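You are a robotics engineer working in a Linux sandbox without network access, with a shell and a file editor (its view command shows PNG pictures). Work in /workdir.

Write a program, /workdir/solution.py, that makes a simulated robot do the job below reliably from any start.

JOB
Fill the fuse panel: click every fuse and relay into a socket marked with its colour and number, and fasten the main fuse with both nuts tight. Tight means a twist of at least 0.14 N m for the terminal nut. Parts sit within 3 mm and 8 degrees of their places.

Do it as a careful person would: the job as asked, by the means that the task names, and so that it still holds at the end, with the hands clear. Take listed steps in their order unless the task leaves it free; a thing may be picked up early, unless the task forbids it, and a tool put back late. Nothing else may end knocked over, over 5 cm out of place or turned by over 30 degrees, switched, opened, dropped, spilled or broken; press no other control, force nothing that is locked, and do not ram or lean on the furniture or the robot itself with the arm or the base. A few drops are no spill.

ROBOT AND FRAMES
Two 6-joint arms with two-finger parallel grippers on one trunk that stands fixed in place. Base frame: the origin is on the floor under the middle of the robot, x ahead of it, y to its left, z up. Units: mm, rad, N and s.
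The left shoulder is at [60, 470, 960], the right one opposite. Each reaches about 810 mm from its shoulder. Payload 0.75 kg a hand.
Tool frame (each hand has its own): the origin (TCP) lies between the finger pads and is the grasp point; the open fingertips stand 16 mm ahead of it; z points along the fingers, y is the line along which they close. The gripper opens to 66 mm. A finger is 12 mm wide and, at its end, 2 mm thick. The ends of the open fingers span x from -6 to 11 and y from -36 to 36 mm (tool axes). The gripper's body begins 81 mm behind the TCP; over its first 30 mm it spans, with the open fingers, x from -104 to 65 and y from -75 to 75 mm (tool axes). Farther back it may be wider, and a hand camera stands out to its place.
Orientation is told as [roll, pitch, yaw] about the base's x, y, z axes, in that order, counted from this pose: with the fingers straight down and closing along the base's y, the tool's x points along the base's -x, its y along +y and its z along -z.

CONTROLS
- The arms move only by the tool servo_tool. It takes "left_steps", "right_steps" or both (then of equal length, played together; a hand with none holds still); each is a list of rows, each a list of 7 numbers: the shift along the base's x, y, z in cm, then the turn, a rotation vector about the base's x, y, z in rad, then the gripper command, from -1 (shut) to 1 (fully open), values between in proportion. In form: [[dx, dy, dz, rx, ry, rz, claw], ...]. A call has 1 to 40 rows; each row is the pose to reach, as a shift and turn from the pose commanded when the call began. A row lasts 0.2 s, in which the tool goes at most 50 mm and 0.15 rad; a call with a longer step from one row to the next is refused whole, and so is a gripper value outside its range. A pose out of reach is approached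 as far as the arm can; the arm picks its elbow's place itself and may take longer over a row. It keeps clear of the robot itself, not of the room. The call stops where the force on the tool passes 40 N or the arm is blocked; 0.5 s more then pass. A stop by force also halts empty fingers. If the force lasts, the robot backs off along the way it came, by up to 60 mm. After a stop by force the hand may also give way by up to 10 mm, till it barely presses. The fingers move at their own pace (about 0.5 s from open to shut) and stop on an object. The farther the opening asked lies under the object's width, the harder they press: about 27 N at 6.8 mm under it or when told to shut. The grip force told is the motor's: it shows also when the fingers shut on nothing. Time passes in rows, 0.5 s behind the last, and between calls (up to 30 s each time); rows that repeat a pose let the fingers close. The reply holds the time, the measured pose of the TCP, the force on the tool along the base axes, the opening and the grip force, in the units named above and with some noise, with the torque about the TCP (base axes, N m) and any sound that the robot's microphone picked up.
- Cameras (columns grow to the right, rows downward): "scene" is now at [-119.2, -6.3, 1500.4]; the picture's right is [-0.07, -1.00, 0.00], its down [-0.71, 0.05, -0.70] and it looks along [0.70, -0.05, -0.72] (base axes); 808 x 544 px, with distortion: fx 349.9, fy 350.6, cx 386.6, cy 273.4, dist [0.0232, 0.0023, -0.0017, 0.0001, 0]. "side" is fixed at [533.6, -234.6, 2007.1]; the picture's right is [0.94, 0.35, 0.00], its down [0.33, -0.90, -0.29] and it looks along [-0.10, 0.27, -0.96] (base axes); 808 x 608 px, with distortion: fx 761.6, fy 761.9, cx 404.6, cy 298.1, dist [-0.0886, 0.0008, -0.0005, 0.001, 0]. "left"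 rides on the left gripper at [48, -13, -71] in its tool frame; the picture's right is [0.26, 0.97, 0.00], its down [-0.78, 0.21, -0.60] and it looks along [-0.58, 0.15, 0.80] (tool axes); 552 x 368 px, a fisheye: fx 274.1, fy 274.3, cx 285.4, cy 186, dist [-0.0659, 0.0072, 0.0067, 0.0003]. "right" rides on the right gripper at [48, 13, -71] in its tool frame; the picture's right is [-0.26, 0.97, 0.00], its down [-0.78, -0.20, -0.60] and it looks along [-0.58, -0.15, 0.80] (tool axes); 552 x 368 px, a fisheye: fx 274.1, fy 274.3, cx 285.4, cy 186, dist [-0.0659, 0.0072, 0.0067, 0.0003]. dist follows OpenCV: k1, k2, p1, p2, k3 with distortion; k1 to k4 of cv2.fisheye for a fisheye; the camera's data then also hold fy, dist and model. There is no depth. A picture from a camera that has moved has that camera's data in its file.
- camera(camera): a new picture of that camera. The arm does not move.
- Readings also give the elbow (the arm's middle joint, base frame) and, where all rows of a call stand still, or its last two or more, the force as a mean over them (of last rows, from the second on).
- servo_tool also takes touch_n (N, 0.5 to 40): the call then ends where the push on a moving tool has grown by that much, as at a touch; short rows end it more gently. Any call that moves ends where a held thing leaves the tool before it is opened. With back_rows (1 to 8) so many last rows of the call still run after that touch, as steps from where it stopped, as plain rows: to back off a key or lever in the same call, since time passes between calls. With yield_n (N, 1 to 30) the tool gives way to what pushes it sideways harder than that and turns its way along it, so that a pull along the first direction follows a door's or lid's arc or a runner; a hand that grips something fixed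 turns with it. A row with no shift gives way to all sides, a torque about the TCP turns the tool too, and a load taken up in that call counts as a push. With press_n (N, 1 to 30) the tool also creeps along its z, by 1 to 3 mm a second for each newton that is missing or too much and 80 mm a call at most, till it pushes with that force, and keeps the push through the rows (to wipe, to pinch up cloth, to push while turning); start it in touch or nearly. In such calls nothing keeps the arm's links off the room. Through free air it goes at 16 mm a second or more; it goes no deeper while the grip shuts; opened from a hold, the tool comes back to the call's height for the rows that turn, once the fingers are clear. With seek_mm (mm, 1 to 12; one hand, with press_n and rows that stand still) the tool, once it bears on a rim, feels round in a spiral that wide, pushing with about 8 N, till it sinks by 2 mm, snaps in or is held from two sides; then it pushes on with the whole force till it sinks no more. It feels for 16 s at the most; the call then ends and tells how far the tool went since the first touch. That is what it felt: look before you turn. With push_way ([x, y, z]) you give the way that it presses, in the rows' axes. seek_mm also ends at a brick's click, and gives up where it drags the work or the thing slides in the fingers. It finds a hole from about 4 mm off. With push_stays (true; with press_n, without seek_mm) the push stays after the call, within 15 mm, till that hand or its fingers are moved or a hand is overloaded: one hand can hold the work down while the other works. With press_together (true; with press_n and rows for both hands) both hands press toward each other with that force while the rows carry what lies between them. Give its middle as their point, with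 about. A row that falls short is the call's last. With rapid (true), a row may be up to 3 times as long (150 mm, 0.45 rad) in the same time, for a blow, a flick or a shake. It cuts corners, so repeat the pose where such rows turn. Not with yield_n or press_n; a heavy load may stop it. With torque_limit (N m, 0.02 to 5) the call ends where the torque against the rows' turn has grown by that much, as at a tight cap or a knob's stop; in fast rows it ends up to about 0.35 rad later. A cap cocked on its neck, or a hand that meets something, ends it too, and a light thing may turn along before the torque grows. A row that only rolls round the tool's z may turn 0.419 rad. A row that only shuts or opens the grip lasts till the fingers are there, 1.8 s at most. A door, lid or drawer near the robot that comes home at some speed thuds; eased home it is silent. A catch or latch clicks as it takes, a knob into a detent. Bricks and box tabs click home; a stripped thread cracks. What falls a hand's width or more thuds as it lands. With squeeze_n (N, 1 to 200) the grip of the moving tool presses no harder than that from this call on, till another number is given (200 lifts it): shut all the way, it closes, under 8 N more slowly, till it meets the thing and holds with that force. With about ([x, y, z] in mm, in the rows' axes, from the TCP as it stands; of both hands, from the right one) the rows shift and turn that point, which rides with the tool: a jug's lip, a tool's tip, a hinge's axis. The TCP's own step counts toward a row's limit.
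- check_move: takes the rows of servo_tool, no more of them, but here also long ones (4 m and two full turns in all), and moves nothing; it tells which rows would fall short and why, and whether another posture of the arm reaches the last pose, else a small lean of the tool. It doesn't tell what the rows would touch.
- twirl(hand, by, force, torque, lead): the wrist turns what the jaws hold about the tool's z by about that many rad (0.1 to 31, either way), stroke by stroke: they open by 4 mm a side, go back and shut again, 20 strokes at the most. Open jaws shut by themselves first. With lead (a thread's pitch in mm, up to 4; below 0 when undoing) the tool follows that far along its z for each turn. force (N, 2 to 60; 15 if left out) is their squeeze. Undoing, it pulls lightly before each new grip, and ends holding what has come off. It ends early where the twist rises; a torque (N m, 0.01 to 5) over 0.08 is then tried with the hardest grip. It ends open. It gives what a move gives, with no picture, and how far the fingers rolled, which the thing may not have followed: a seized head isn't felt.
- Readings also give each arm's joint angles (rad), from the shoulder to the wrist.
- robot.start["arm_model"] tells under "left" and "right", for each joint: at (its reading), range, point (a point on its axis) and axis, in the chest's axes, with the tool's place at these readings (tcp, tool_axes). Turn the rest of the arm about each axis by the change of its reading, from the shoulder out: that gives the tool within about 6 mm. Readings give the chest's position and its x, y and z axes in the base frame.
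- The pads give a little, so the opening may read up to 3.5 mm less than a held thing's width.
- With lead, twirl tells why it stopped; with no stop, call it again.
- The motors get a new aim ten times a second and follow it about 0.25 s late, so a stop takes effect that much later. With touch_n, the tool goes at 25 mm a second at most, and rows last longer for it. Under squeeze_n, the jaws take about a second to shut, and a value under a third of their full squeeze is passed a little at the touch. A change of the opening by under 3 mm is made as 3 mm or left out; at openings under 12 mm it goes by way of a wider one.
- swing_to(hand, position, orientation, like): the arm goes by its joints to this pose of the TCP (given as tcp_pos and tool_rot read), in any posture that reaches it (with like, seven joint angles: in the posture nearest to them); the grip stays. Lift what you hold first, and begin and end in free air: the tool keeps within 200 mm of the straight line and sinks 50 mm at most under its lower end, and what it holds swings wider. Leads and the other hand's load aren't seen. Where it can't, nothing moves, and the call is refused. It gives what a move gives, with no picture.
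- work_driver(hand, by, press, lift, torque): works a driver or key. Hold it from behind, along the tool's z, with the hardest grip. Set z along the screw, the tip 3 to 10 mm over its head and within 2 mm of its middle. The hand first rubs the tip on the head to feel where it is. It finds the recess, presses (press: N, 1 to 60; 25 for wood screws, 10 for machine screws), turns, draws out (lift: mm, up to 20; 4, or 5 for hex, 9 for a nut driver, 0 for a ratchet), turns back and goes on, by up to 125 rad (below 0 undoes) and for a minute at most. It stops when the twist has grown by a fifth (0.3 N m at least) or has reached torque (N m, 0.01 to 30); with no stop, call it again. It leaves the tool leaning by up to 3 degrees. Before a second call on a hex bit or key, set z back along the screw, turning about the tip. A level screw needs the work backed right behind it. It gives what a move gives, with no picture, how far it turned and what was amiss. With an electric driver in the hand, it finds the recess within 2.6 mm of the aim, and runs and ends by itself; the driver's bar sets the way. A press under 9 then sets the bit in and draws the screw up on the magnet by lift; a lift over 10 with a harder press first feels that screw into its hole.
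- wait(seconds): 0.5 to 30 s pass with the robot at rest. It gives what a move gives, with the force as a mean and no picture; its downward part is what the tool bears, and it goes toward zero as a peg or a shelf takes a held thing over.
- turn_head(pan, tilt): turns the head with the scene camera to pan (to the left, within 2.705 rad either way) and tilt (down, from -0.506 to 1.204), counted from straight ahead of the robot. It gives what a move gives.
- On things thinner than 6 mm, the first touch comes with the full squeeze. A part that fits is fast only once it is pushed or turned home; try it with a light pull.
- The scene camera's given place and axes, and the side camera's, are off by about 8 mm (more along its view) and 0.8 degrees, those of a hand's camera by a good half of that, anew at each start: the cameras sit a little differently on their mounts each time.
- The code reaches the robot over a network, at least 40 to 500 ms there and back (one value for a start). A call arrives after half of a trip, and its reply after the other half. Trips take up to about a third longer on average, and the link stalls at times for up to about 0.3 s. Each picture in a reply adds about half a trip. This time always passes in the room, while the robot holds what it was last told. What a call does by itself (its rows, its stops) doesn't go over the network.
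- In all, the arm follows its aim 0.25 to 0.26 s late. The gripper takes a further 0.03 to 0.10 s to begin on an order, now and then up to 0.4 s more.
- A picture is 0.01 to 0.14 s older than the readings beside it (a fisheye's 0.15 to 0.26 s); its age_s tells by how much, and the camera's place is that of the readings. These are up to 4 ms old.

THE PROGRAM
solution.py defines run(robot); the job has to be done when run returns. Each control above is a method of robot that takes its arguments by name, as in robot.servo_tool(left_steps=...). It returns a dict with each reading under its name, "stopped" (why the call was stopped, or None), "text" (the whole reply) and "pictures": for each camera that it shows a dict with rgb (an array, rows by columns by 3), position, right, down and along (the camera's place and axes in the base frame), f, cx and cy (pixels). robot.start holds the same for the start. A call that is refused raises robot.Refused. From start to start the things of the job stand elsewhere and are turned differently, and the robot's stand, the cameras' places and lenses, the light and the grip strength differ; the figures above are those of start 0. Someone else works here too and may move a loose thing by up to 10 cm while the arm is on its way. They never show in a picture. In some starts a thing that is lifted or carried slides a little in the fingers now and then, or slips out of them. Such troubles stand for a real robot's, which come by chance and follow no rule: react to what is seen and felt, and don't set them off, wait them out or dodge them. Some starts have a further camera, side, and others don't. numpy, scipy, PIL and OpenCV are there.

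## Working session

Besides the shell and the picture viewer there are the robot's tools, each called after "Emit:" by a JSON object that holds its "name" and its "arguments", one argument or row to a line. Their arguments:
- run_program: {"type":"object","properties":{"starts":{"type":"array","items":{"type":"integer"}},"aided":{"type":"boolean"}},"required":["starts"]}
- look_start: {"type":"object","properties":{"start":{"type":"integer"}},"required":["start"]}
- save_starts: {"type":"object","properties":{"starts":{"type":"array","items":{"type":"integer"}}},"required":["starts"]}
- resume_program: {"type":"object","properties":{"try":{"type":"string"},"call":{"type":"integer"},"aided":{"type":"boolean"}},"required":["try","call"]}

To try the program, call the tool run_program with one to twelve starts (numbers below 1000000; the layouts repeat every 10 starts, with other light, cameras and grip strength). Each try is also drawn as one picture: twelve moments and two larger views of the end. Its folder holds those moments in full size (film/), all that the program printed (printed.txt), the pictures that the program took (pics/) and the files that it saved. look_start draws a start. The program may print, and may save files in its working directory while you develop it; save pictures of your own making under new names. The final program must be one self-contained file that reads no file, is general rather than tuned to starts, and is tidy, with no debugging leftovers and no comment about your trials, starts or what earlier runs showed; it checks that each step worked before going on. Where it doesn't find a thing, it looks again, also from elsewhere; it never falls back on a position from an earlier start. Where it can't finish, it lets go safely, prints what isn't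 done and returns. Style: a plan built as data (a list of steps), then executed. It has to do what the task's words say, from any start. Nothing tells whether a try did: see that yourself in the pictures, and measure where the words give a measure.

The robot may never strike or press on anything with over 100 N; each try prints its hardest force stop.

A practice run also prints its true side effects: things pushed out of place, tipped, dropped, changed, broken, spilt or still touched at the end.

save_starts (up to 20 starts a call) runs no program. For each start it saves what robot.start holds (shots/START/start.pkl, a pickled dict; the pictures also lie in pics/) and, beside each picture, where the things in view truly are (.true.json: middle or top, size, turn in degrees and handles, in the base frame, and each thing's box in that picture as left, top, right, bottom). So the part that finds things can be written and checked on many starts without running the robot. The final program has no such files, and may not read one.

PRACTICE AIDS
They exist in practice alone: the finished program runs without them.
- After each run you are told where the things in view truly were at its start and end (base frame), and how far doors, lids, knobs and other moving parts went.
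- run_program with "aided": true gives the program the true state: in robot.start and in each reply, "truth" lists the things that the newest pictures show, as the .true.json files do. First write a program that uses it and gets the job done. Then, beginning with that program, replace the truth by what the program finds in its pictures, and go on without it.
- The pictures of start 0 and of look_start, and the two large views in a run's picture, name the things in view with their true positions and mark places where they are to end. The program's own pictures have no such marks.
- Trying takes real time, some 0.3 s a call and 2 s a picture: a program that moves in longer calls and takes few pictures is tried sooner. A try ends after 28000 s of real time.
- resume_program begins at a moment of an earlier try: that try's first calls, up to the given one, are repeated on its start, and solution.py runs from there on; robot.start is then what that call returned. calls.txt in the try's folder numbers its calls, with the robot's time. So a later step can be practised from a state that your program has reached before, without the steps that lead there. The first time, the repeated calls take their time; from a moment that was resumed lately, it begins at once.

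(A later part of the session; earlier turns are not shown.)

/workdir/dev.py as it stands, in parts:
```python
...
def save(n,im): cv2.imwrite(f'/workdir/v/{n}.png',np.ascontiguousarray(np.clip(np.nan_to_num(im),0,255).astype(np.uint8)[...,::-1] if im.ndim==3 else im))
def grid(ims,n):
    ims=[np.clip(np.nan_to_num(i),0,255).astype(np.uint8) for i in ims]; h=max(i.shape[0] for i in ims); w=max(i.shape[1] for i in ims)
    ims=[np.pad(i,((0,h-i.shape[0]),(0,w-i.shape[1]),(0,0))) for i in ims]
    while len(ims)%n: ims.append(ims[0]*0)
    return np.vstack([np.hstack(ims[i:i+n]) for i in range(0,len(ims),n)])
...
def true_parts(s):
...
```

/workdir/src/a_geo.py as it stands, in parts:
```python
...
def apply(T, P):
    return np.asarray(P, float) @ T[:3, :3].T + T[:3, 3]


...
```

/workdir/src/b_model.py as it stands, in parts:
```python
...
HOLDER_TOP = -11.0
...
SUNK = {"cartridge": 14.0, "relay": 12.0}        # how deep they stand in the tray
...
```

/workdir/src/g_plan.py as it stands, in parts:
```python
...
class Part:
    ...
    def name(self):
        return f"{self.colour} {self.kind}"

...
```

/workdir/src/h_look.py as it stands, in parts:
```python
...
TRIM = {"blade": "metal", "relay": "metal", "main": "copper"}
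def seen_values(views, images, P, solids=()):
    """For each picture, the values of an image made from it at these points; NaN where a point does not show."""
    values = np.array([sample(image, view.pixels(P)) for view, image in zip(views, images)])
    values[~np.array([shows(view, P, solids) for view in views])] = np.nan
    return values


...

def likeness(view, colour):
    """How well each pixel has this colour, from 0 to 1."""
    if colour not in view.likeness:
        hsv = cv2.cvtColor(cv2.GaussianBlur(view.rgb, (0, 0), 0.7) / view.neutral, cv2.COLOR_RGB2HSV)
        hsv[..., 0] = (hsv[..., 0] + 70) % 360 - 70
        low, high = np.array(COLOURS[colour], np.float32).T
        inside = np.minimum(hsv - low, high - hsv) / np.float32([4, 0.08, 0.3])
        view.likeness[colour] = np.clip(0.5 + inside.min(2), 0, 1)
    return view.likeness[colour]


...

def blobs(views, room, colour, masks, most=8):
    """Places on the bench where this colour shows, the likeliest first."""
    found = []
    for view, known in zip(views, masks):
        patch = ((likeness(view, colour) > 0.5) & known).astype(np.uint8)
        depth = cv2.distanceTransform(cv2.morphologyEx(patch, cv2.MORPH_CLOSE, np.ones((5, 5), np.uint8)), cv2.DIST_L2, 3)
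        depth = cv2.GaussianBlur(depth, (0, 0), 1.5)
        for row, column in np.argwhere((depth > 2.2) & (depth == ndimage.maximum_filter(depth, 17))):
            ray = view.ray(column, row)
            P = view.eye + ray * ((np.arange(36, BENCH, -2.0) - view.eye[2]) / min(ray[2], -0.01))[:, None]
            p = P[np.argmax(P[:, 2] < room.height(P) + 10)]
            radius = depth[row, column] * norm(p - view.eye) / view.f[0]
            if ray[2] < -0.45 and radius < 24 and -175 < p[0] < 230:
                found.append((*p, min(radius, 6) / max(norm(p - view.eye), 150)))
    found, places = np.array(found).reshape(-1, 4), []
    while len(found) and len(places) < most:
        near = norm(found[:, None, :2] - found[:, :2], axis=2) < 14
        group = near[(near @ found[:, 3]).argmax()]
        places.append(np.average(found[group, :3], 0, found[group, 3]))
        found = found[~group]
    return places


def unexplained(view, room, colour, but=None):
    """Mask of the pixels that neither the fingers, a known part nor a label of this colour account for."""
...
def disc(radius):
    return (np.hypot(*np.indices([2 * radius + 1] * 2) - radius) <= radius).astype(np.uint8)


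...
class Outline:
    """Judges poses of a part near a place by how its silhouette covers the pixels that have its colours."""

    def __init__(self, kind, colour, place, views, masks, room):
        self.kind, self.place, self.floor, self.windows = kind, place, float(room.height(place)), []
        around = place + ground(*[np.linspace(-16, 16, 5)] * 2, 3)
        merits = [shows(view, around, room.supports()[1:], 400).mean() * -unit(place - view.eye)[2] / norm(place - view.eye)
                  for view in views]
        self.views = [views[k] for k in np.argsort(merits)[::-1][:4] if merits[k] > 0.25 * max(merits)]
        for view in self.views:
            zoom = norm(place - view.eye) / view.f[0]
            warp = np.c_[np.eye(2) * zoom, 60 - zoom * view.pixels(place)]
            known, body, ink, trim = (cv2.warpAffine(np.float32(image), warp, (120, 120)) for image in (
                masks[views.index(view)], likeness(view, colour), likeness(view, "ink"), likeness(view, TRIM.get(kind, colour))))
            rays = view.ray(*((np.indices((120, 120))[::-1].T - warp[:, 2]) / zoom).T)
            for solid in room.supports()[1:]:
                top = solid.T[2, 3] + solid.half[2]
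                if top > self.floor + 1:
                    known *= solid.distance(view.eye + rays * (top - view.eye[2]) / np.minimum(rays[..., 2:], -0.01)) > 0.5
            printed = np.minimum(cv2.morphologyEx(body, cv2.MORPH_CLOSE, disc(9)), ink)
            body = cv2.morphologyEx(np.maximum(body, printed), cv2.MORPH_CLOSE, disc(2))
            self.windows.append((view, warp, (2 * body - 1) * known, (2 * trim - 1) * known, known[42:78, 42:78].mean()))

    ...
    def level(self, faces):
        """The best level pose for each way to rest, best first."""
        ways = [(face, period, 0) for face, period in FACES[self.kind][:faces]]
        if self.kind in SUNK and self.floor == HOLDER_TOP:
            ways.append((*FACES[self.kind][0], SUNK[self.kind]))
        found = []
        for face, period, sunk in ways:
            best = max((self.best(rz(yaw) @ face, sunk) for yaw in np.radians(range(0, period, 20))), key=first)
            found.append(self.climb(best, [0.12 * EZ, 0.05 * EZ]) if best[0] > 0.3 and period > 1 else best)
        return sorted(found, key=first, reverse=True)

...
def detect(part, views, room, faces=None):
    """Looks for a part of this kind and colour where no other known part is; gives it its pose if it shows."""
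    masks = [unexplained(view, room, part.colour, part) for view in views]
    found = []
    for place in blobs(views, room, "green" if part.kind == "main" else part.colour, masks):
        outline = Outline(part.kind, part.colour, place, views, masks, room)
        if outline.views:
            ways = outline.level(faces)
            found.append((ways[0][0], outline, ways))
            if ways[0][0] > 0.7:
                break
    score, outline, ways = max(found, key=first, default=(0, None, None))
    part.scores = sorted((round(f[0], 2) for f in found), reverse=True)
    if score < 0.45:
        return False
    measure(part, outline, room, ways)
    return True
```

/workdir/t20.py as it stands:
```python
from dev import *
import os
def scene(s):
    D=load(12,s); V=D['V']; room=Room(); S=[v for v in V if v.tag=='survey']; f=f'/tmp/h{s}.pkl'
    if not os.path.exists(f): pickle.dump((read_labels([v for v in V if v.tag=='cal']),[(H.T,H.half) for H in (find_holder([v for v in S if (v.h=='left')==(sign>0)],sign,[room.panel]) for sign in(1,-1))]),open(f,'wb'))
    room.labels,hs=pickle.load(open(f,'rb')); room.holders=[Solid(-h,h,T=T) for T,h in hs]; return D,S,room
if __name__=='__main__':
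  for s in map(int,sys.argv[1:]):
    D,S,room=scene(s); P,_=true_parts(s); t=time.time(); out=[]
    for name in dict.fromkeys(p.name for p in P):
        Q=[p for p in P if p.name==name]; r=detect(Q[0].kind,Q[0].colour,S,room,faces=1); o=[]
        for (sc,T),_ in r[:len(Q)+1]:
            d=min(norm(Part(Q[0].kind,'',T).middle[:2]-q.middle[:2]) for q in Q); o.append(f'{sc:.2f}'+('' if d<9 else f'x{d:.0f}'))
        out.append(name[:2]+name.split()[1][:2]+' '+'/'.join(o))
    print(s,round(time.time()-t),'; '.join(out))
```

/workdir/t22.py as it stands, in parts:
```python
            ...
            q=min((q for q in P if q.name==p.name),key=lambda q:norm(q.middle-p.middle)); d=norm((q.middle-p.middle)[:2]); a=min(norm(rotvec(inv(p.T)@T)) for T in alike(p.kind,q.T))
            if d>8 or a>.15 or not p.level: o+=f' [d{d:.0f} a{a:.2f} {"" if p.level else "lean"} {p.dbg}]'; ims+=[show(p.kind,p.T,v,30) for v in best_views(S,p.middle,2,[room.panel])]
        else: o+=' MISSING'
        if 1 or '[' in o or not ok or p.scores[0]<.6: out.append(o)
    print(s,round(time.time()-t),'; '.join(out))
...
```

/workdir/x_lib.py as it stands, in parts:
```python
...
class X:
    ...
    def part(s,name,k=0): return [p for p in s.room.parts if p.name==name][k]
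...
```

```bash
cd /workdir && cat x_head.py x_lib.py; cat e12.py; cat fake.py; cat t5.py t21.py
```

```text
import pickle, time as _time
class Rec:
    """dev: counts and logs calls"""
    def __init__(s,robot,n=0): s.robot=robot; s.start=robot.start; s.n=n; s.log=[]; s.tag=''
    def __getattr__(s,name):
        f=getattr(s.robot,name)
        def call(**k):
            r=f(**k); s.n+=1
            s.log.append(dict(n=s.n,name=name,args=k,tag=s.tag,r={a:b for a,b in r.items() if a!='pictures'}))
            return r
        return call
def dump(name,obj): pickle.dump(obj,open(name,'wb'))
def slim(v):
    return dict(rgb=v.rgb.astype(np.uint8),**{k:x for k,x in v.__dict__.items() if k not in('rgb','hidden','bare','likeness')})
def armstate(a): return {k:v for k,v in a.__dict__.items() if k not in('robot','kin','reply')}
M6=np.array([1,1,1,1e3,1e3,1e3])
np.set_printoptions(suppress=True,linewidth=200)
def lowest(arm,T): return apply(T,hand_points(arm,66))[:,2].min()
def viewpose(arm,rng,target,dist,floor,lean=(0,.9),aim=.25):
    sh=apply(inv(arm.base),arm.kin.shoulder)
    for k in range(6000):
        R=leaning(heading(sh-target)+rng.uniform(-1.2,1.2),rng.uniform(*lean),rng.random()<.6)@rz(rng.normal()*.3)
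        ray=R@unit(arm.mount[:3,2]*(1,0,1)+(-0.0,0,.1)+rng.normal(size=3)*aim)
        if ray[2]>-.6+k/20000: continue
        T=pose(R,target-ray*(rng.uniform(*dist)+k/60)-R@arm.mount[:3,3])
        if arm.slack(T)>10 and lowest(arm,T)>floor and abs(arm.joints_for(T)[3])<2: return T
def go(arm,T,floor=45,claw=None):
    arm.local=np.eye(4)
    def lifted(T,h):
        U=shift(0,0,max(0,h-lowest(arm,T)))@T; sh=apply(inv(arm.base),arm.kin.shoulder); d=unit((sh-U[:3,3])*(1,1,0))
        for k in range(40):
            if arm.slack(U)>min(0,arm.slack(T)): break
            U=shift(d*2)@U
        return U
    for up in (0,20,50,90):
        A,B=lifted(arm.tool,floor+up),lifted(T,floor+up)
        path=arm.arc(arm.joints_for(A),arm.joints_for(B))
        if min(lowest(arm,arm.tool_at(q)) for q in path)>floor-6: break
    arm.learn(arm.follow(arm.line(arm.tool,A)+path+arm.line(B,T),35,claw))
class X:
    def __init__(s,robot,sides=('left','right')):
        s.robot=robot=Rec(robot); st=robot.start; s.V=[]; s.room=Room(); s.rng=np.random.default_rng(0); s.held=None
        s.arms={h:Arm(robot,h) for h in('left','right')}
        for h,a in s.arms.items():
            a.anchor(); a.park=pose(DOWN,(380,a.sign*500,1020)); a.swing(a.park)
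        sc,s.Tp=find_panel(View(robot.camera(camera='scene')['pictures']['scene']))
        for h in sides:
            a=s.arms[h]; a.base=s.Tp; vs=[]; rng=s.rng
            Ts=[viewpose(a,rng,np.array([rng.uniform(-30,30),rng.uniform(-50,50)+a.sign*20,0]),(120,190),55 if i<4 else 35,aim=.15) for i in range(9)]
            for i,T in enumerate(Ts):
                go(a,T,55,1 if i%2==0 else -.5); v=a.look(); vs.append(v); n=len(a.sightings)
                f=fit_panel(a,v,[14]*3+[.04]*3 if n==0 else [5]*3+[.025]*3 if n<4 else [2]*3+[.01]*3,wide=n<5)
                if f.support>.5: record_sighting(a,v,f)
                if i==8: fit_fingers(a,vs)
                if a.sightings: rms=a.calibrate(s.Tp)
            s.park(a)
        tr=st['truth']; s.truth0=tr
        carts={}
        for t in tr:
            k=t['name'].split(); kind='main' if k[0]=='main' else k[1]; c=np.array(t['centre'])-s.arms[sides[0]].base[:3,3]*(1,1,0)-(0,0,830); yaw=np.radians(t['yaw'])
            if kind=='blade': T=pose(rz(yaw)@ry(np.pi/2)@rz(np.pi/2),(*c[:2],-25.5))@shift(0,0,-5)
            elif kind=='main': T=pose(rz(yaw),c-(0,0,7))
            else: T=pose(rz(yaw+np.pi/2),(*c[:2],-25 if kind=='cartridge' else -11))
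            s.room.parts.append(Part(kind,k[0],T))
        g=[p for p in s.room.parts if p.name=='green cartridge'][0]; F=pose(g.T[:3,:3],g.T[:3,3]*(1,1,0))
        s.room.parts+=[Part('relay','blue',F@shift(0,48,-11)),Part('relay','black',F@shift(54,0,-11)),Part('nut','brass',F@shift(163,32,-11)),Part('nut','brass',F@shift(163,-32,-11))]
        s.room.holders={'tray':Solid((-103,-66,BENCH),(103,66,-11),T=F@shift(77,0,0)),'block':Solid((-104,-56,BENCH),(104,56,-11),T=shift(4.2,215.5,0))}
    def save(s,name):
        d={k:v for k,v in s.__dict__.items() if k not in('robot','V','arms','room')}
        d['room']=dict(parts=[dict(p.__dict__) for p in s.room.parts],holders={k:(v.T,v.half) for k,v in s.room.holders.items()})
        d['arms']={h:dict(armstate(a),kin=a.kin.__dict__,reply={k:v for k,v in a.reply.items() if k not in('pictures','truth')}) for h,a in s.arms.items()}; d['n']=s.robot.n
        dump(name+'.pkl',d); print('checkpoint',name,'call',s.robot.n)
    @staticmethod
    def load(robot,path):
        d=pickle.load(open(path,'rb')); s=X.__new__(X); s.__dict__.update(d); s.robot=Rec(robot,d['n']); s.V=[]; s.room=Room()
        for p in d['room']['parts']: q=Part.__new__(Part); q.__dict__.update(p); s.room.parts.append(q)
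        s.room.holders={k:Solid(-h,h,T=T) for k,(T,h) in d['room']['holders'].items()}
        s.arms={}
        for h,st in d['arms'].items():
            a=Arm.__new__(Arm); a.__dict__.update(st); a.robot=s.robot; a.kin=Kinematics.__new__(Kinematics); a.kin.__dict__.update(st['kin']); s.arms[h]=a
        return s
    def finish(s): dump('log.pkl',dict(V=[slim(v) for v in s.V],log=s.robot.log,arms={h:armstate(a) for h,a in s.arms.items()},Tp=s.Tp))
    def park(s,a): go(a,inv(a.base)@a.park,60,1)
    def part(s,name,k=0): return [p for p in s.room.parts if p.name==name][k]
    def look(s,a,tag='',held=None,part=None):
        v=a.look(); v.h=a.side; v.tag=tag; s.V.append(v); v.held=held
        sol=s.room.solids(held and held[0])[2:]+([x.at(v.tool@held[1]) for x in SOLIDS[held[0].kind]] if held else [])
        f=fit_panel(a,v,[1.5]*3+[.006]*3,sol)
        if f.good>60 and f.support>.6:
            record_sighting(a,v,f); a.calibrate(s.Tp); a.locate(v)
            f=fit_panel(a,v,[.7]*3+[.003]*3,sol); a.local=inv(f.X); a.locate(v)
        v.pf=(f.good,f.seen,untwist(f.X))
        if held: v.held=(held[0].kind,held[1])
        return v
    def refit(s,p,vs,sig=(3,3,.7,.005,.005,.04)):
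        T,f=fit_part(p.kind,p.T,vs,s.room.solids(p),shift(p.middle),sig); p.T=T; vs[-1].fit=(p.kind,T,f.good,f.seen); return f
    def inhand(s,a,p,H,v,sig=(1.5,.5,1.5,.02,.06,.03)):
        T,f=fit_part(p.kind,v.tool@H,[v],s.room.solids(p),v.tool@shift(FINGERTIP),sig); v.fit=(p.kind,T,f.good,f.seen)
        print('  inhand',p.name,f.good,f.seen,(untwist(f.X)*M6).round(1),'sd',(np.sqrt(np.diag(np.linalg.inv(f.information+np.diag(1/np.square(sig)))))*M6).round(1),'panel',v.pf[:2],v.pf[2][:3].round(1)); return inv(v.tool)@T
    def choose(s,a,p,goals,which=None,filt=None):
        best=(np.inf,None,None,None)
        for n,g in enumerate(grasps_of(p.kind)):
            if which is not None and n not in which: continue
            starts=alike(p.kind,p.T) if p.kind=='nut' else [p.T]
            c0=hold_costs(s.room,a,p,starts,g); c=c0.min(0)+(hold_costs(s.room,a,p,goals,g) if goals else np.zeros((1,1)))
            if filt: c=c+filt(g.G)
            i,j=np.unravel_index(c.argmin(),c.shape)
            if c[i,j]<best[0]: best=(c[i,j],g.G[j],g.width,goals[i] if goals else None,starts[c0[:,j].argmin()])
        if best[1] is None: raise Trouble('no grasp '+p.name)
        p.T=best[4]; T=p.T@best[1]
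        print(p.name,'cost',round(best[0],1),'w',best[2],'lean',round(np.degrees(np.arccos(-T[2,2]))),'az',round(np.degrees(heading(-T[:3,2]))),'camlow',T[2,0]<0)
        return best[1:4]
    def tiperr(s,a,T): return (apply(a.tool,FINGERTIP)-apply(T,FINGERTIP)).round(1)
    def pick(s,a,p,G,w,lift=30):
        claw=2*(w+2*APPROACH_GAP+2)/66-1
        go(a,shift(0,0,32)@p.T@G,35,min(1,claw+.4)); v=s.look(a,'pre'); T0=p.T; f=s.refit(p,[v]); 
        a.glide(shift(0,0,14)@p.T@G,speed=10,claw=claw); v2=s.look(a,'pre2'); T1=p.T; f=s.refit(p,[v2],(1,1,.7,.005,.005,.02))
        a.glide(p.T@G,speed=5); e=s.tiperr(a,p.T@G)
        a.grip(0); e2=s.tiperr(a,p.T@G); H=inv(a.tool)@p.T
        H=shift(0,-apply(H,apply(G,FINGERTIP))[1],0)@H
        print('  pick',f.good,f.seen,(T1-T0)[:3,3].round(1),(p.T-T1)[:3,3].round(1),'err',e,e2,'open',a.opening,a.reply[a.side+'_grip_force'])
        a.glide(shift(0,0,lift)@a.tool,speed=6); v=s.look(a,'held',(p,H))
        return s.inhand(a,p,H,v)
    def say(s,a,T,H,tag):
        e=untwist(inv(T)@a.tool@H); print('  ',tag,(e*M6).round(1),'F',a.force,'open',a.opening,'|',(a.reply['stopped'] or '')[16:70],'|',[v for k,v in a.reply.items() if not k.startswith(('left','right','chest','head ','truth','text','pictures','stopped'))])
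    def hover(s,a,p,H,goal,h):
        go(a,shift(0,0,h+22)@goal@inv(H),45); a.glide(shift(0,0,h+8)@goal@inv(H),speed=8); v=s.look(a,'hover',(p,H)); return s.inhand(a,p,H,v,(.7,.4,.7,.01,.03,.02))
    def press(s,a,**k):
        a.play([a.command]*k.pop('rows',3),push_way=[0,0,-1],**k); a.command=a.read
    def leave(s,a,w):
        a.grip(w+2*RELEASE_GAP); U=shift(0,0,30)@a.tool; a.glide(U,speed=8); print('  leave',s.tiperr(a,U)); a.anchor()
def socket_pose(i): k,m,_=SOCKETS[i]; return shift(*m,-POCKET[k])
def run(robot):
    robot=Rec(robot); j=Eyes(robot)
    try:
        j.find_panel()
        for h in('left','right'):
            n=len(j.views); j.calibrate(h); m=len(j.views); j.survey(h); a=j.arms[h=='right']
            for i,v in enumerate(j.views[n:]): v.h=h; v.tag='cal' if i<m-n else 'survey'
            print(h,m-n,len(j.views)-m,len(a.sightings),round(a.calibrate(j.panel_guess),2),a.reply['t'])
    finally: dump('log.pkl',dict(V=[slim(v) for v in j.views],log=robot.log,arms={a.side:armstate(a) for a in j.arms},Tp=j.panel_guess))
from dev import *
class Fake:
    """kinematic stand-in: perfect tracking, blank pictures"""
    def __init__(s,n):
        s.start=start(n); s.st={k:v for k,v in s.start.items() if k not in('pictures',)}; s.t=0; s.n=0
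        s.T={h:pose(Rotation.from_euler('xyz',s.st[h+'_tool_rot']).as_matrix()@DOWN,s.st[h+'_tcp_pos']) for h in('left','right')}
        s.mount={h:inv(s.T[h])@View(s.start['pictures'][h]).given for h in s.T}
    def rep(s):
        s.n+=1; r=dict(s.st,stopped=None,t=s.t)
        for h,T in s.T.items(): r[h+'_tcp_pos']=T[:3,3].tolist(); r[h+'_tool_rot']=Rotation.from_matrix(T[:3,:3]@DOWN).as_euler('xyz').tolist()
        return r
    def swing_to(s,hand,position,orientation,like): s.t+=1.1; return s.rep()
    def servo_tool(s,**k):
        for h in s.T:
            rows=k.get(h+'_steps')
            if rows:
                assert len(rows)<=40; r=np.array(rows[-1]); s.T[h]=pose(rot(r[3:6])@s.T[h][:3,:3],s.T[h][:3,3]+r[:3]*10); s.t+=.2*len(rows)+.8; s.st[h+'_opening']=(r[6]+1)*33
        return s.rep()
    def camera(s,camera):
        p=dict(s.start['pictures'][camera]); s.t+=.4
        if camera in s.T: C=s.T[camera]@s.mount[camera]; p.update(position=C[:3,3],right=C[:3,0],down=C[:3,1],along=C[:3,2])
        return dict(pictures={camera:p})
from dev import *
def fitpart(kind,T,V,sigma,occ=(),wide=True):
    for it in range(2):
        S=[]
        for v in V:
            E=part_edges(kind,apply(inv(T),v.eye)); E=E[in_sight(v.eye,apply(T,E[:,0]),occ)]
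            S.append((v,v.colour(),v.T@T,E))
        X=search(S,sigma) if it==0 and wide else None
        f=align(S,sigma,X,floor=.2); T=T@f.X
    return T,f,S
def near(V,c,n,dmax=150):
    return sorted([v for v in V if 30<(u:=v.pixels(c))[0]<520 and 30<u[1]<340 and not v.hidden[int(u[1]),int(u[0])] and norm(v.eye-c)<dmax and apply(v.T,c)[2]>30],key=lambda v:norm(v.eye-c))[:n]
def show(kind,T,v,half):
    im,pr=zoom(v,apply(T,SOLIDS[kind][0].T[:3,3]*(.5 if kind=='blade' else .8 if kind=='nut' else 1)),half,400); return dots(im,pr(apply(T,part_edges(kind,apply(inv(T),v.eye))[:,0])))
if __name__=='__main__':
  ims=[]
  D=load(6,0); relocate(D); a=D['arms']['left']; V=[v for v in D['V'] if v.h=='left']
  for t in truth(0)[:5]:
    c=np.array(t['centre'])-(528,82,830); vs=near(V,c,4)
    if not vs: continue
    if t['name']=='main fuse':
        T,f,S=fitpart('main',pose(rz(np.radians(t['yaw'])),c-(0,0,7)),vs,[3,3,.3,.01,.01,.05]); print(t['name'],c,untwist(T).round(1),f.good,f.seen); ims+=[show('main',T,v,40) for v in vs[:3]]
    else:
        best=max((fitpart('blade',pose(rz(np.radians(t['yaw'])+k*np.pi/2)@rx(np.pi/2),c+(0,0,.5))@shift(0,0,-5),vs,[3,.3,3,.01,.05,.01]) for k in range(4)),key=lambda r:r[1].good)
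        T,f,S=best; print(t['name'],c,apply(T,(0,0,5)).round(1),t['yaw'],np.degrees(heading(T[:3,2])).round(),f.good,f.seen); ims+=[show('blade',T,vs[0],24)]
  V=[v for v in D['V'] if v.h=='right']
  c=np.array([80,-198,-2.]); vs=near(V,c,6,200)
  T,f,S=fitpart('nut',shift(c-(0,0,9)),vs,[4,4,2,.01,.01,.001]); print(untwist(T).round(1),f.good,f.seen); ims+=[show('nut',T,v,17) for v in vs[:5]]
  save('a',grid(ims,4))
from t20 import *
ims=[]
for s in (0,4):
  D,S,room=scene(s); P,_=true_parts(s)
  for name in('black relay','black main','pink cartridge','blue relay','white relay','orange blade'):
    p=[p for p in P if p.name==name][-1]; masks=[unexplained(v,room,p.colour) for v in S]; o=Outline(p.kind,p.colour,p.middle,S,masks,room)
    for v,warp,body,trim,w in o.windows[:2]: ims.append(np.hstack([cv2.warpAffine(v.rgb,warp,(120,120)),np.repeat((body*127+127)[...,None],3,2)])[20:100])
save('a',cv2.resize(grid(ims,4),None,fx=1.4,fy=1.4))
```

```bash
cd /workdir && cat e8.py e9.py e10.py e11.py
```

```text
def run(robot):
    x=X(robot,('left',)); a=x.arms['left']; x.save('c0')
    try:
      for name,k,i in(('blue relay',0,15),('pink cartridge',0,11),('green blade',0,6),('yellow blade',0,4),('blue blade',0,2),('orange blade',0,3)):
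        p=x.part(name,k)
        try: G,w,goal=x.choose(a,p,alike(p.kind,socket_pose(i)),(0,1))
        except Trouble as e: print(e); continue
        H=x.pick(a,p,G,w); top=POCKET[p.kind]+PINS[p.kind]
        H=x.hover(a,p,H,goal,top)
        a.glide(shift(0,0,top-(0 if p.kind=='cartridge' else 6))@goal@inv(H),speed=4); x.say(a,goal,H,'down')
        for n in range(2):
            x.press(a,press_n=20,seek_mm=3); x.say(a,goal,H,'seek')
        print(a.reply['text'][:150].replace('\n',' ')) if name=='blue relay' else 0
        v=x.look(a,'in',(p,H)); H=x.inhand(a,p,H,v); x.say(a,goal,H,'seen'); p.T=a.tool@H
        x.leave(a,w); v=x.look(a,'after'); f=x.refit(p,[v],(1,1,3,.05,.05,.03)); print('  after',f.good,f.seen,(untwist(inv(goal)@p.T)*M6).round(1))
    finally: x.finish()
def run(robot):
    x=X(robot); a=x.arms['left']; x.save('c0')
    try:
        p=x.part('main main'); G,w,goal=x.choose(a,p,alike('main',pose(rz(np.pi/2),(*STUDS.mean(0),COLLAR_TOP))))
        H=x.pick(a,p,G,w); top=STUD_TOP-COLLAR_TOP
        for attempt in range(4):
            H=x.hover(a,p,H,goal,top)
            a.glide(shift(0,0,top-2)@goal@inv(H),speed=4); x.say(a,goal,H,'down')
            x.press(a,press_n=8,seek_mm=2.5); x.say(a,goal,H,'seek')
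            v=x.look(a,'in',(p,H)); H=x.inhand(a,p,H,v); x.say(a,goal,H,'seen')
            if (a.tool@H)[2,3]<8: break
            a.glide(shift(0,0,25)@a.tool,speed=6); a.anchor()
        p.T=a.tool@H; x.leave(a,w); v=x.look(a,'after'); f=x.refit(p,[v],(1,1,2,.02,.02,.03)); print('  after',f.good,f.seen,(untwist(inv(goal)@p.T)*M6).round(1))
        x.park(a); x.save('c1'); a=x.arms['right']
        p=x.part('brass nut'); S=shift(*STUDS[1],STUD_TOP)
        sh=apply(inv(a.base),a.kin.shoulder); az=heading(sh-S[:3,3])
        go(a,viewpose(a,x.rng,p.middle,(110,150),35,aim=.1)); x.refit(p,[x.look(a,'nut')],(8,8,.7,.003,.003,.001))
        G=pose(leaning(0,.7,False)); G[:3,3]=np.array([0,0,11.5])-G[:3,:3]@(FINGERTIP-2*EZ); p.T=pose(rz(heading(sh-p.middle)+.5),p.T[:3,3]); print(a.slack(p.T@G),x.room.leeway(a,(p.T@G)[None],30,p))
        H=x.pick(a,p,G,20); goal=S@pose(rz(az+.6)); print([a.slack(S@pose(rz(az+d))@G).round() for d in(-1,-.6,-.3,0,.3,.6,1)])
        H=x.hover(a,p,H,goal,2); x.H=H; x.goal=goal; x.az=az; x.save('c2')
        a.glide(shift(0,0,-2)@goal@inv(H),speed=4); x.say(a,goal,H,'down')
        x.press(a,press_n=5,seek_mm=2.5); x.say(a,goal,H,'seek')
        v=x.look(a,'in',(p,H)); H=x.inhand(a,p,H,v); x.say(a,goal,H,'seen'); x.H=H; x.save('c3')
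    finally: x.finish()
def run(robot):
    x=X.load(robot,'/workdir/runs/009_start8/c3.pkl'); a=x.arms['right']; p=x.part('brass nut'); H=x.H; az=x.az; robot=x.robot
    try:
        t0=a.read; a.note(robot.wait(seconds=.5)); print('wait',(a.read-t0)[:3,3].round(1),a.force); t0=a.read; tt=a.reply['t']
        a.anchor(); print('anchor',(a.read-t0)[:3,3].round(1),a.force,a.reply['t']-tt,a.reply['stopped'])
        p.T=a.tool@H; x.leave(a,20)
        G=pose(leaning(0,.68,True)); G[:3,3]=np.array([0,0,11.5])-G[:3,:3]@(FINGERTIP-2*EZ)
        z=p.T[2,3]; d=.75
        at=lambda phi,z: shift(*STUDS[1],z)@pose(rz(az+phi))@G
        print([a.slack(at(f,z)).round() for f in(-d,0,d)])
        go(a,shift(0,0,15)@at(d,z),35,-.05); a.glide(at(d,z),speed=5)
        for k in range(26):
            if k%2==0:
                v=x.look(a,'turn'); p.T=shift(*STUDS[1],z); f=x.refit(p,[v],(.7,.7,1.5,.02,.02,.001)); z=p.T[2,3]
            e0=x.tiperr(a,at(d,z)); a.grip(0); o=a.opening
            a.follow([a.joints_for(at(f,z-.5)) for f in np.linspace(d,-d,12)],26); e1=x.tiperr(a,at(-d,z)); rot1=rotvec(a.tool[:3,:3]@at(-d,z)[:3,:3].T)
            print(k,round(z,1),e0,e1,o,a.opening,(rot1*1e3).round(),a.force.round(),a.reply['right_moment'],a.reply.get('heard',''))
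            a.grip(31); a.follow([a.joints_for(at(f,z)) for f in np.linspace(-d,d,12)],26)
        x.z=z; x.save('c4')
    finally: x.finish()
def run(robot):
    x=X.load(robot,'/workdir/runs/010_start8/c4.pkl'); a=x.arms['right']; p=x.part('brass nut'); az=x.az; robot=x.robot; z=x.z
    try:
        G=pose(leaning(0,.68,True)); G[:3,3]=np.array([0,0,11.5])-G[:3,:3]@(FINGERTIP-2*EZ); d=.75
        at=lambda phi,z=z: shift(*STUDS[1],z)@pose(rz(az+phi))@G
        def mz():
            r=(a.base@a.tool)[:3,3]-apply(a.base,(*STUDS[1],z+11)); return round(a.reply['right_moment'][2]+np.cross(r,a.reply['right_contact_force'])[2]/1e3,2)
        ang=lambda: round(wrap(heading(-a.tool[:3,2])-az),2)
        for shut in(0,1):
            a.grip(0 if shut else 31); o=[]
            for f in np.arange(d,-d+.1,-.15): a.follow([a.joints_for(at(f-u)) for u in(.05,.1,.15)],16,ease=False); o.append((a.reply['right_moment'][2],float(mz())))
            print(shut,o); a.grip(31); a.follow([a.joints_for(at(f)) for f in np.linspace(-d,d,12)],26)
        for lim in(.1,.15,.2,.25,.3,.4):
            a.grip(0); a.follow([a.joints_for(at(d-u)) for u in(.0,.01)],16,ease=False)
            fs=np.arange(d-.04,-d,-.04); qs=[a.joints_for(at(f)) for f in fs]; way=np.sign(np.diff([a.q]+qs,axis=0))
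            st=a.play(a.spaced([a.kin.forward(q+a.lead(q,w)) for q,w in zip(qs,way)]),torque_limit=lim)
            print(lim,ang(),mz(),a.reply['right_moment'],(st or '')[:90],a.reply.get('heard'),a.opening); f0=ang(); a.anchor()
            a.grip(31); a.follow([a.joints_for(at(f)) for f in np.linspace(f0,d,12)],26)
        v=x.look(a,'turn'); p.T=shift(*STUDS[1],z); f=x.refit(p,[v],(.7,.7,1.5,.02,.02,.001)); print(p.T[2,3])
    finally: x.finish()
```

View /workdir/v/a0.png

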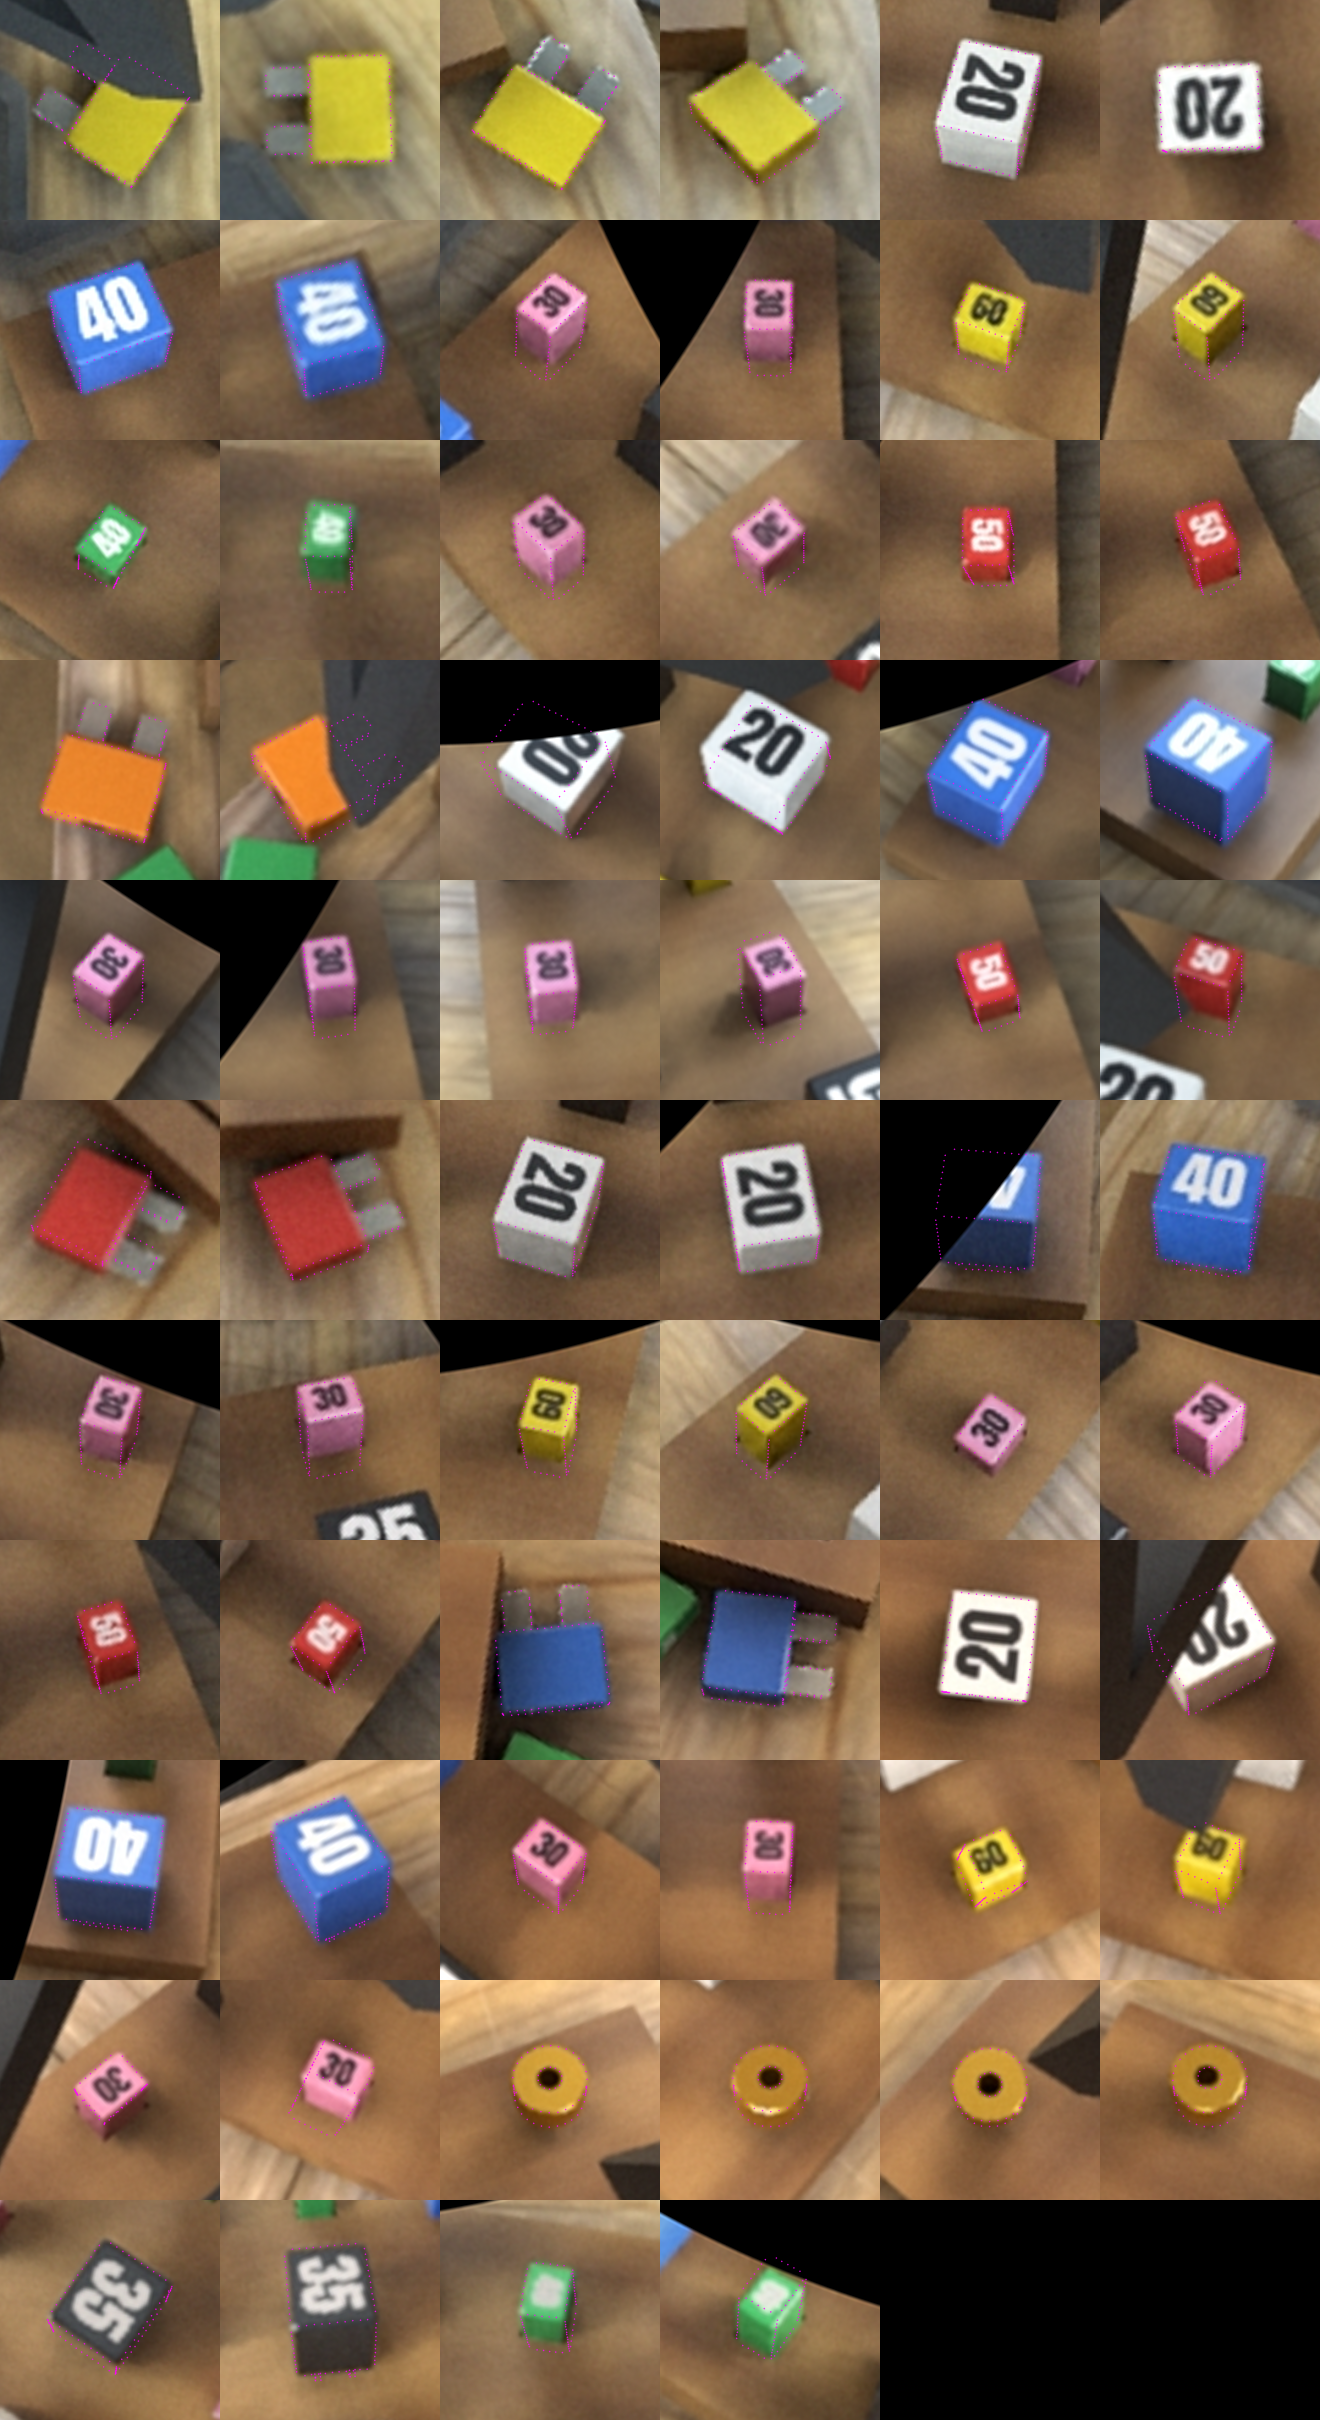

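```bash
cd /workdir && python - <<'E'
import re
s=open('src/h_look.py').read()
s=s.replace("if self.kind in SUNK and self.floor == HOLDER_TOP:","if self.kind in SUNK and abs(self.floor - HOLDER_TOP) < 1:")
open('src/h_look.py','w').write(s)
E
cat > t23.py <<'E'
from t20 import *
ims=[]
for s in (0,1,4,6,7):
  D,S,room=scene(s); P,_=true_parts(s)
  for name,k in(('black relay',0),('black relay',1),('black main',0),('pink cartridge',0),('yellow cartridge',0)):
    p=[p for p in P if p.name==name][k]; masks=[unexplained(v,room,p.colour) for v in S]; o=Outline(p.kind,p.colour,p.middle,S,masks,room)
    for v,warp,body,trim,w in o.windows[:1]: ims.append(np.hstack([cv2.warpAffine(v.rgb,warp,(120,120)),np.repeat((body*127+127)[...,None],3,2)])[10:110])
save('a',cv2.resize(grid(ims,5),None,fx=1.2,fy=1.2))
E
python t23.py
```

```text
(no output)
```

View /workdir/v/a.png

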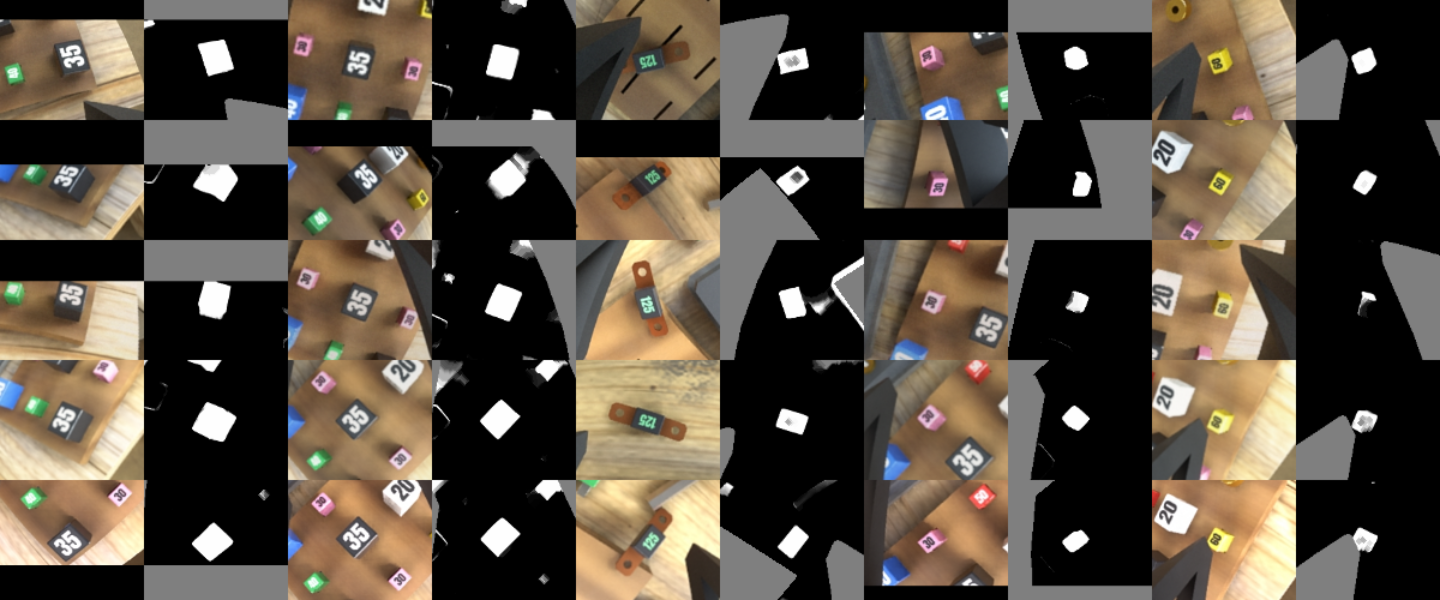

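```bash
cd /workdir && cat > t24.py <<'E'
from t20 import *
for s in range(10):
  D,S,room=scene(s); P,_=true_parts(s); out=[]
  for name in('yellow cartridge','pink cartridge','orange blade','brass nut','yellow blade'):
    p=[p for p in P if p.name==name][0]
    pts={'cartridge':[(6,4.5,28),(-6,4.5,28),(6,-4.5,28),(-6,-4.5,28)],'blade':[(0,4.5,8),(0,-4.5,8)],'nut':[(6,0,17),(-6,0,17),(0,6,17)]}[p.kind]
    Q=apply(p.T,pts); Q=Q[Q[:,2]>Q[:,2].max()-1]
    x=seen_values(S,[v.rgb/v.neutral for v in S],Q); x=np.nanmedian(x,1); x=x[np.isfinite(x).all(1)]
    h=cv2.cvtColor(np.float32(x[None]),cv2.COLOR_RGB2HSV)[0]; h[:,0]=(h[:,0]+70)%360-70
    out.append(name[:2]+name.split()[1][:2]+' %.0f..%.0f s%.2f..%.2f'%(*np.percentile(h[:,0],(15,85)),*np.percentile(h[:,1],(15,85))))
  print(s,S[0].neutral.round(),S[-1].neutral.round(),' | '.join(out))
E
python t24.py 2>/dev/null
```

```text
0 [74. 82. 89.] [78. 79. 79.] yeca 40..51 s0.61..0.64 | pica -26..-21 s0.27..0.31 | orbl 25..28 s0.68..0.81 | brnu 40..46 s0.60..0.71 | yebl 47..49 s0.70..0.79
1 [78. 80. 85.] [68. 72. 78.] yeca 51..52 s0.66..0.70 | pica -17..-14 s0.30..0.34 | orbl 26..27 s0.75..0.80 | brnu 36..43 s0.52..0.67 | yebl 48..49 s0.73..0.82
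2 [74. 76. 77.] [63. 63. 64.] yeca 46..52 s0.61..0.70 | pica -22..-15 s0.31..0.34 | orbl 21..26 s0.53..0.80 | brnu 38..41 s0.72..0.73 | yebl 48..49 s0.74..0.82
3 [84. 79. 76.] [80. 74. 70.] yeca 39..59 s0.51..0.67 | pica -21..19 s0.29..0.39 | orbl 29..29 s0.79..0.82 | brnu 31..37 s0.34..0.52 | yebl 51..51 s0.74..0.83
4 [128. 134. 140.] [96. 95. 96.] yeca 43..52 s0.35..0.42 | pica -19..-2 s0.12..0.16 | orbl 33..38 s0.63..0.74 | brnu 38..42 s0.60..0.73 | yebl 36..56 s0.12..0.74
5 [ 96. 101. 103.] [95. 98. 99.] yeca 49..53 s0.47..0.52 | pica -20..-14 s0.21..0.26 | orbl 28..30 s0.56..0.75 | brnu 40..43 s0.71..0.71 | yebl 52..54 s0.45..0.67
6 [102. 110. 115.] [88. 92. 95.] yeca 47..53 s0.35..0.46 | pica -21..-4 s0.22..0.31 | orbl 27..29 s0.65..0.74 | brnu 35..42 s0.61..0.71 | yebl 51..53 s0.59..0.70
7 [109. 112. 116.] [96. 93. 98.] yeca 56..63 s0.38..0.47 | pica -28..-19 s0.18..0.26 | orbl 33..34 s0.50..0.71 | brnu 38..41 s0.70..0.74 | yebl 57..60 s0.59..0.65
8 [102. 103. 104.] [106. 106. 104.] yeca 49..60 s0.25..0.38 | pica -44..-28 s0.08..0.15 | orbl 29..31 s0.55..0.74 | brnu 36..42 s0.58..0.67 | yebl 53..54 s0.64..0.74
9 [92. 90. 92.] [89. 89. 92.] yeca 52..60 s0.46..0.56 | pica -33..-19 s0.19..0.26 | orbl 28..29 s0.77..0.80 | brnu 38..43 s0.63..0.64 | yebl 51..52 s0.77..0.82
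```

```bash
cd /workdir && python - <<'E'
s=open('src/h_look.py').read()
s=s.replace('''def likeness(view, colour):
    """How well each pixel has this colour, from 0 to 1."""
    if colour not in view.likeness:
''','''def likeness(view, colour, glare=False):
    """How well each pixel has this colour, from 0 to 1; under glare it may be much paler."""
    if (colour, glare) not in view.likeness:
''')
s=s.replace('''        inside = np.minimum(hsv - low, high - hsv) / np.float32([4, 0.08, 0.3])
        view.likeness[colour] = np.clip(0.5 + inside.min(2), 0, 1)
    return view.likeness[colour]''','''        pale = np.float32([1, 0.4 if glare else 1, 1])
        inside = np.minimum(hsv - low * pale, high - hsv) / (pale * np.float32([4, 0.08, 0.3]))
        view.likeness[colour, glare] = np.clip(0.5 + inside.min(2), 0, 1)
    return view.likeness[colour, glare]''')
s=s.replace('def blobs(views, room, colour, masks, most=8):','def blobs(views, room, colour, glare, masks, most=6):')
s=s.replace('patch = ((likeness(view, colour) > 0.5)','patch = ((likeness(view, colour, glare) > 0.5)')
s=s.replace('def __init__(self, kind, colour, place, views, masks, room):','def __init__(self, kind, colour, glare, place, views, masks, room):')
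s=s.replace('''                masks[views.index(view)], likeness(view, colour), likeness(view, "ink"), likeness(view, TRIM.get(kind, colour))))''','''                masks[views.index(view)], likeness(view, colour, glare), likeness(view, "ink"),
                likeness(view, TRIM.get(kind, colour))))''')
s=s.replace('''            printed = np.minimum(cv2.morphologyEx(body, cv2.MORPH_CLOSE, disc(9)), ink)''','''            printed = np.minimum(cv2.morphologyEx(body, cv2.MORPH_CLOSE, disc(9)), 1 if kind == "main" else ink)''')
s=s.replace('''    for place in blobs(views, room, "green" if part.kind == "main" else part.colour, masks):
        outline = Outline(part.kind, part.colour, place, views, masks, room)
        if outline.views:
            ways = outline.level(faces)
            found.append((ways[0][0], outline, ways))
            if ways[0][0] > 0.7:
                break
''','''    for glare in (False, True):
        for place in blobs(views, room, "green" if part.kind == "main" else part.colour, glare, masks):
            if not any(score > 0.7 for score, _, _ in found):
                outline = Outline(part.kind, part.colour, glare, place, views, masks, room)
                if outline.views:
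                    ways = outline.level(faces)
                    found.append((ways[0][0], outline, ways))
''')
open('src/h_look.py','w').write(s)
s=open('t22.py').read()
s=s.replace("if d>8 or a>.15 or not p.level:","if d>8 or (a>.15 and p.kind!='blade') or not p.level:").replace("if 1 or '['","if '['")
open('t22.py','w').write(s)
E
(python t22.py 0 1 2 3 4 2>/dev/null > /tmp/o1 &  python t22.py 5 6 7 8 9 2>/dev/null >/tmp/o2; wait); cat /tmp/o1 /tmp/o2
```

```text
0 55 yelb 77 [d13 a2.45  [(np.float64(1.26), 372, 425), (np.float64(1.14), 373, 425)]]; blam 42/42 MISSING; blar 26/25 MISSING; blar 26/25 MISSING
1 57 orab 81 [d11 a2.69  [(np.float64(1.19), 330, 422), (np.float64(1.07), 335, 428)]]; blam 45/45 [d1 a0.45 lean [(np.float64(0.59), 161, 447), (np.float64(0.87), 486, 656)]]; blar 31/31 MISSING; blar 31/31 MISSING
2 56 yelb 55/55; blar 35/34 MISSING; blar 35/34 MISSING; bran 55/27
3 39 blam 46/45; blar 28/28 MISSING; blar 28/28 MISSING; bran 71 [d9 a0.04  [(np.float64(1.14), 213, 271), (np.float64(0.92), 191, 281)]]; bran 71 [d10 a0.06  [(np.float64(1.07), 194, 274), (np.float64(0.95), 188, 267)]]
4 45 orab 55/47; orab 47/43 [d327 a1.30  [(np.float64(0.49), 106, 413), (np.float64(0.42), 136, 445)]]; blam 56/55; blar 49/49; yelc 42/35 MISSING; pinc 56/46; bran 53/41
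5 64 yelb 56/54; blam 57/57 [d2 a0.33 lean [(np.float64(0.7), 226, 553), (np.float64(0.91), 417, 601)]]; blar 26/26 MISSING; blar 26/26 MISSING; bran 55/28
6 66 blar 28/28 MISSING; bran 53/19
7 56 orab 51/38; blam 69/69 [d1 a0.34 lean [(np.float64(0.72), 198, 525), (np.float64(1.01), 525, 675)]]; blar 33/33 MISSING; blar 33/33 MISSING; bran 59/33
8 43 orab 48/48 [d344 a0.12  [(np.float64(0.51), 130, 485), (np.float64(0.5), 104, 273)]]; blam 52/48; blar 59/59; yelc 28/28 MISSING; pinc 55/36; bran 54/28
9 31 orab 80 [d12 a2.87  [(np.float64(1.19), 328, 417), (np.float64(1.07), 330, 417)]]; blar 54/54
```

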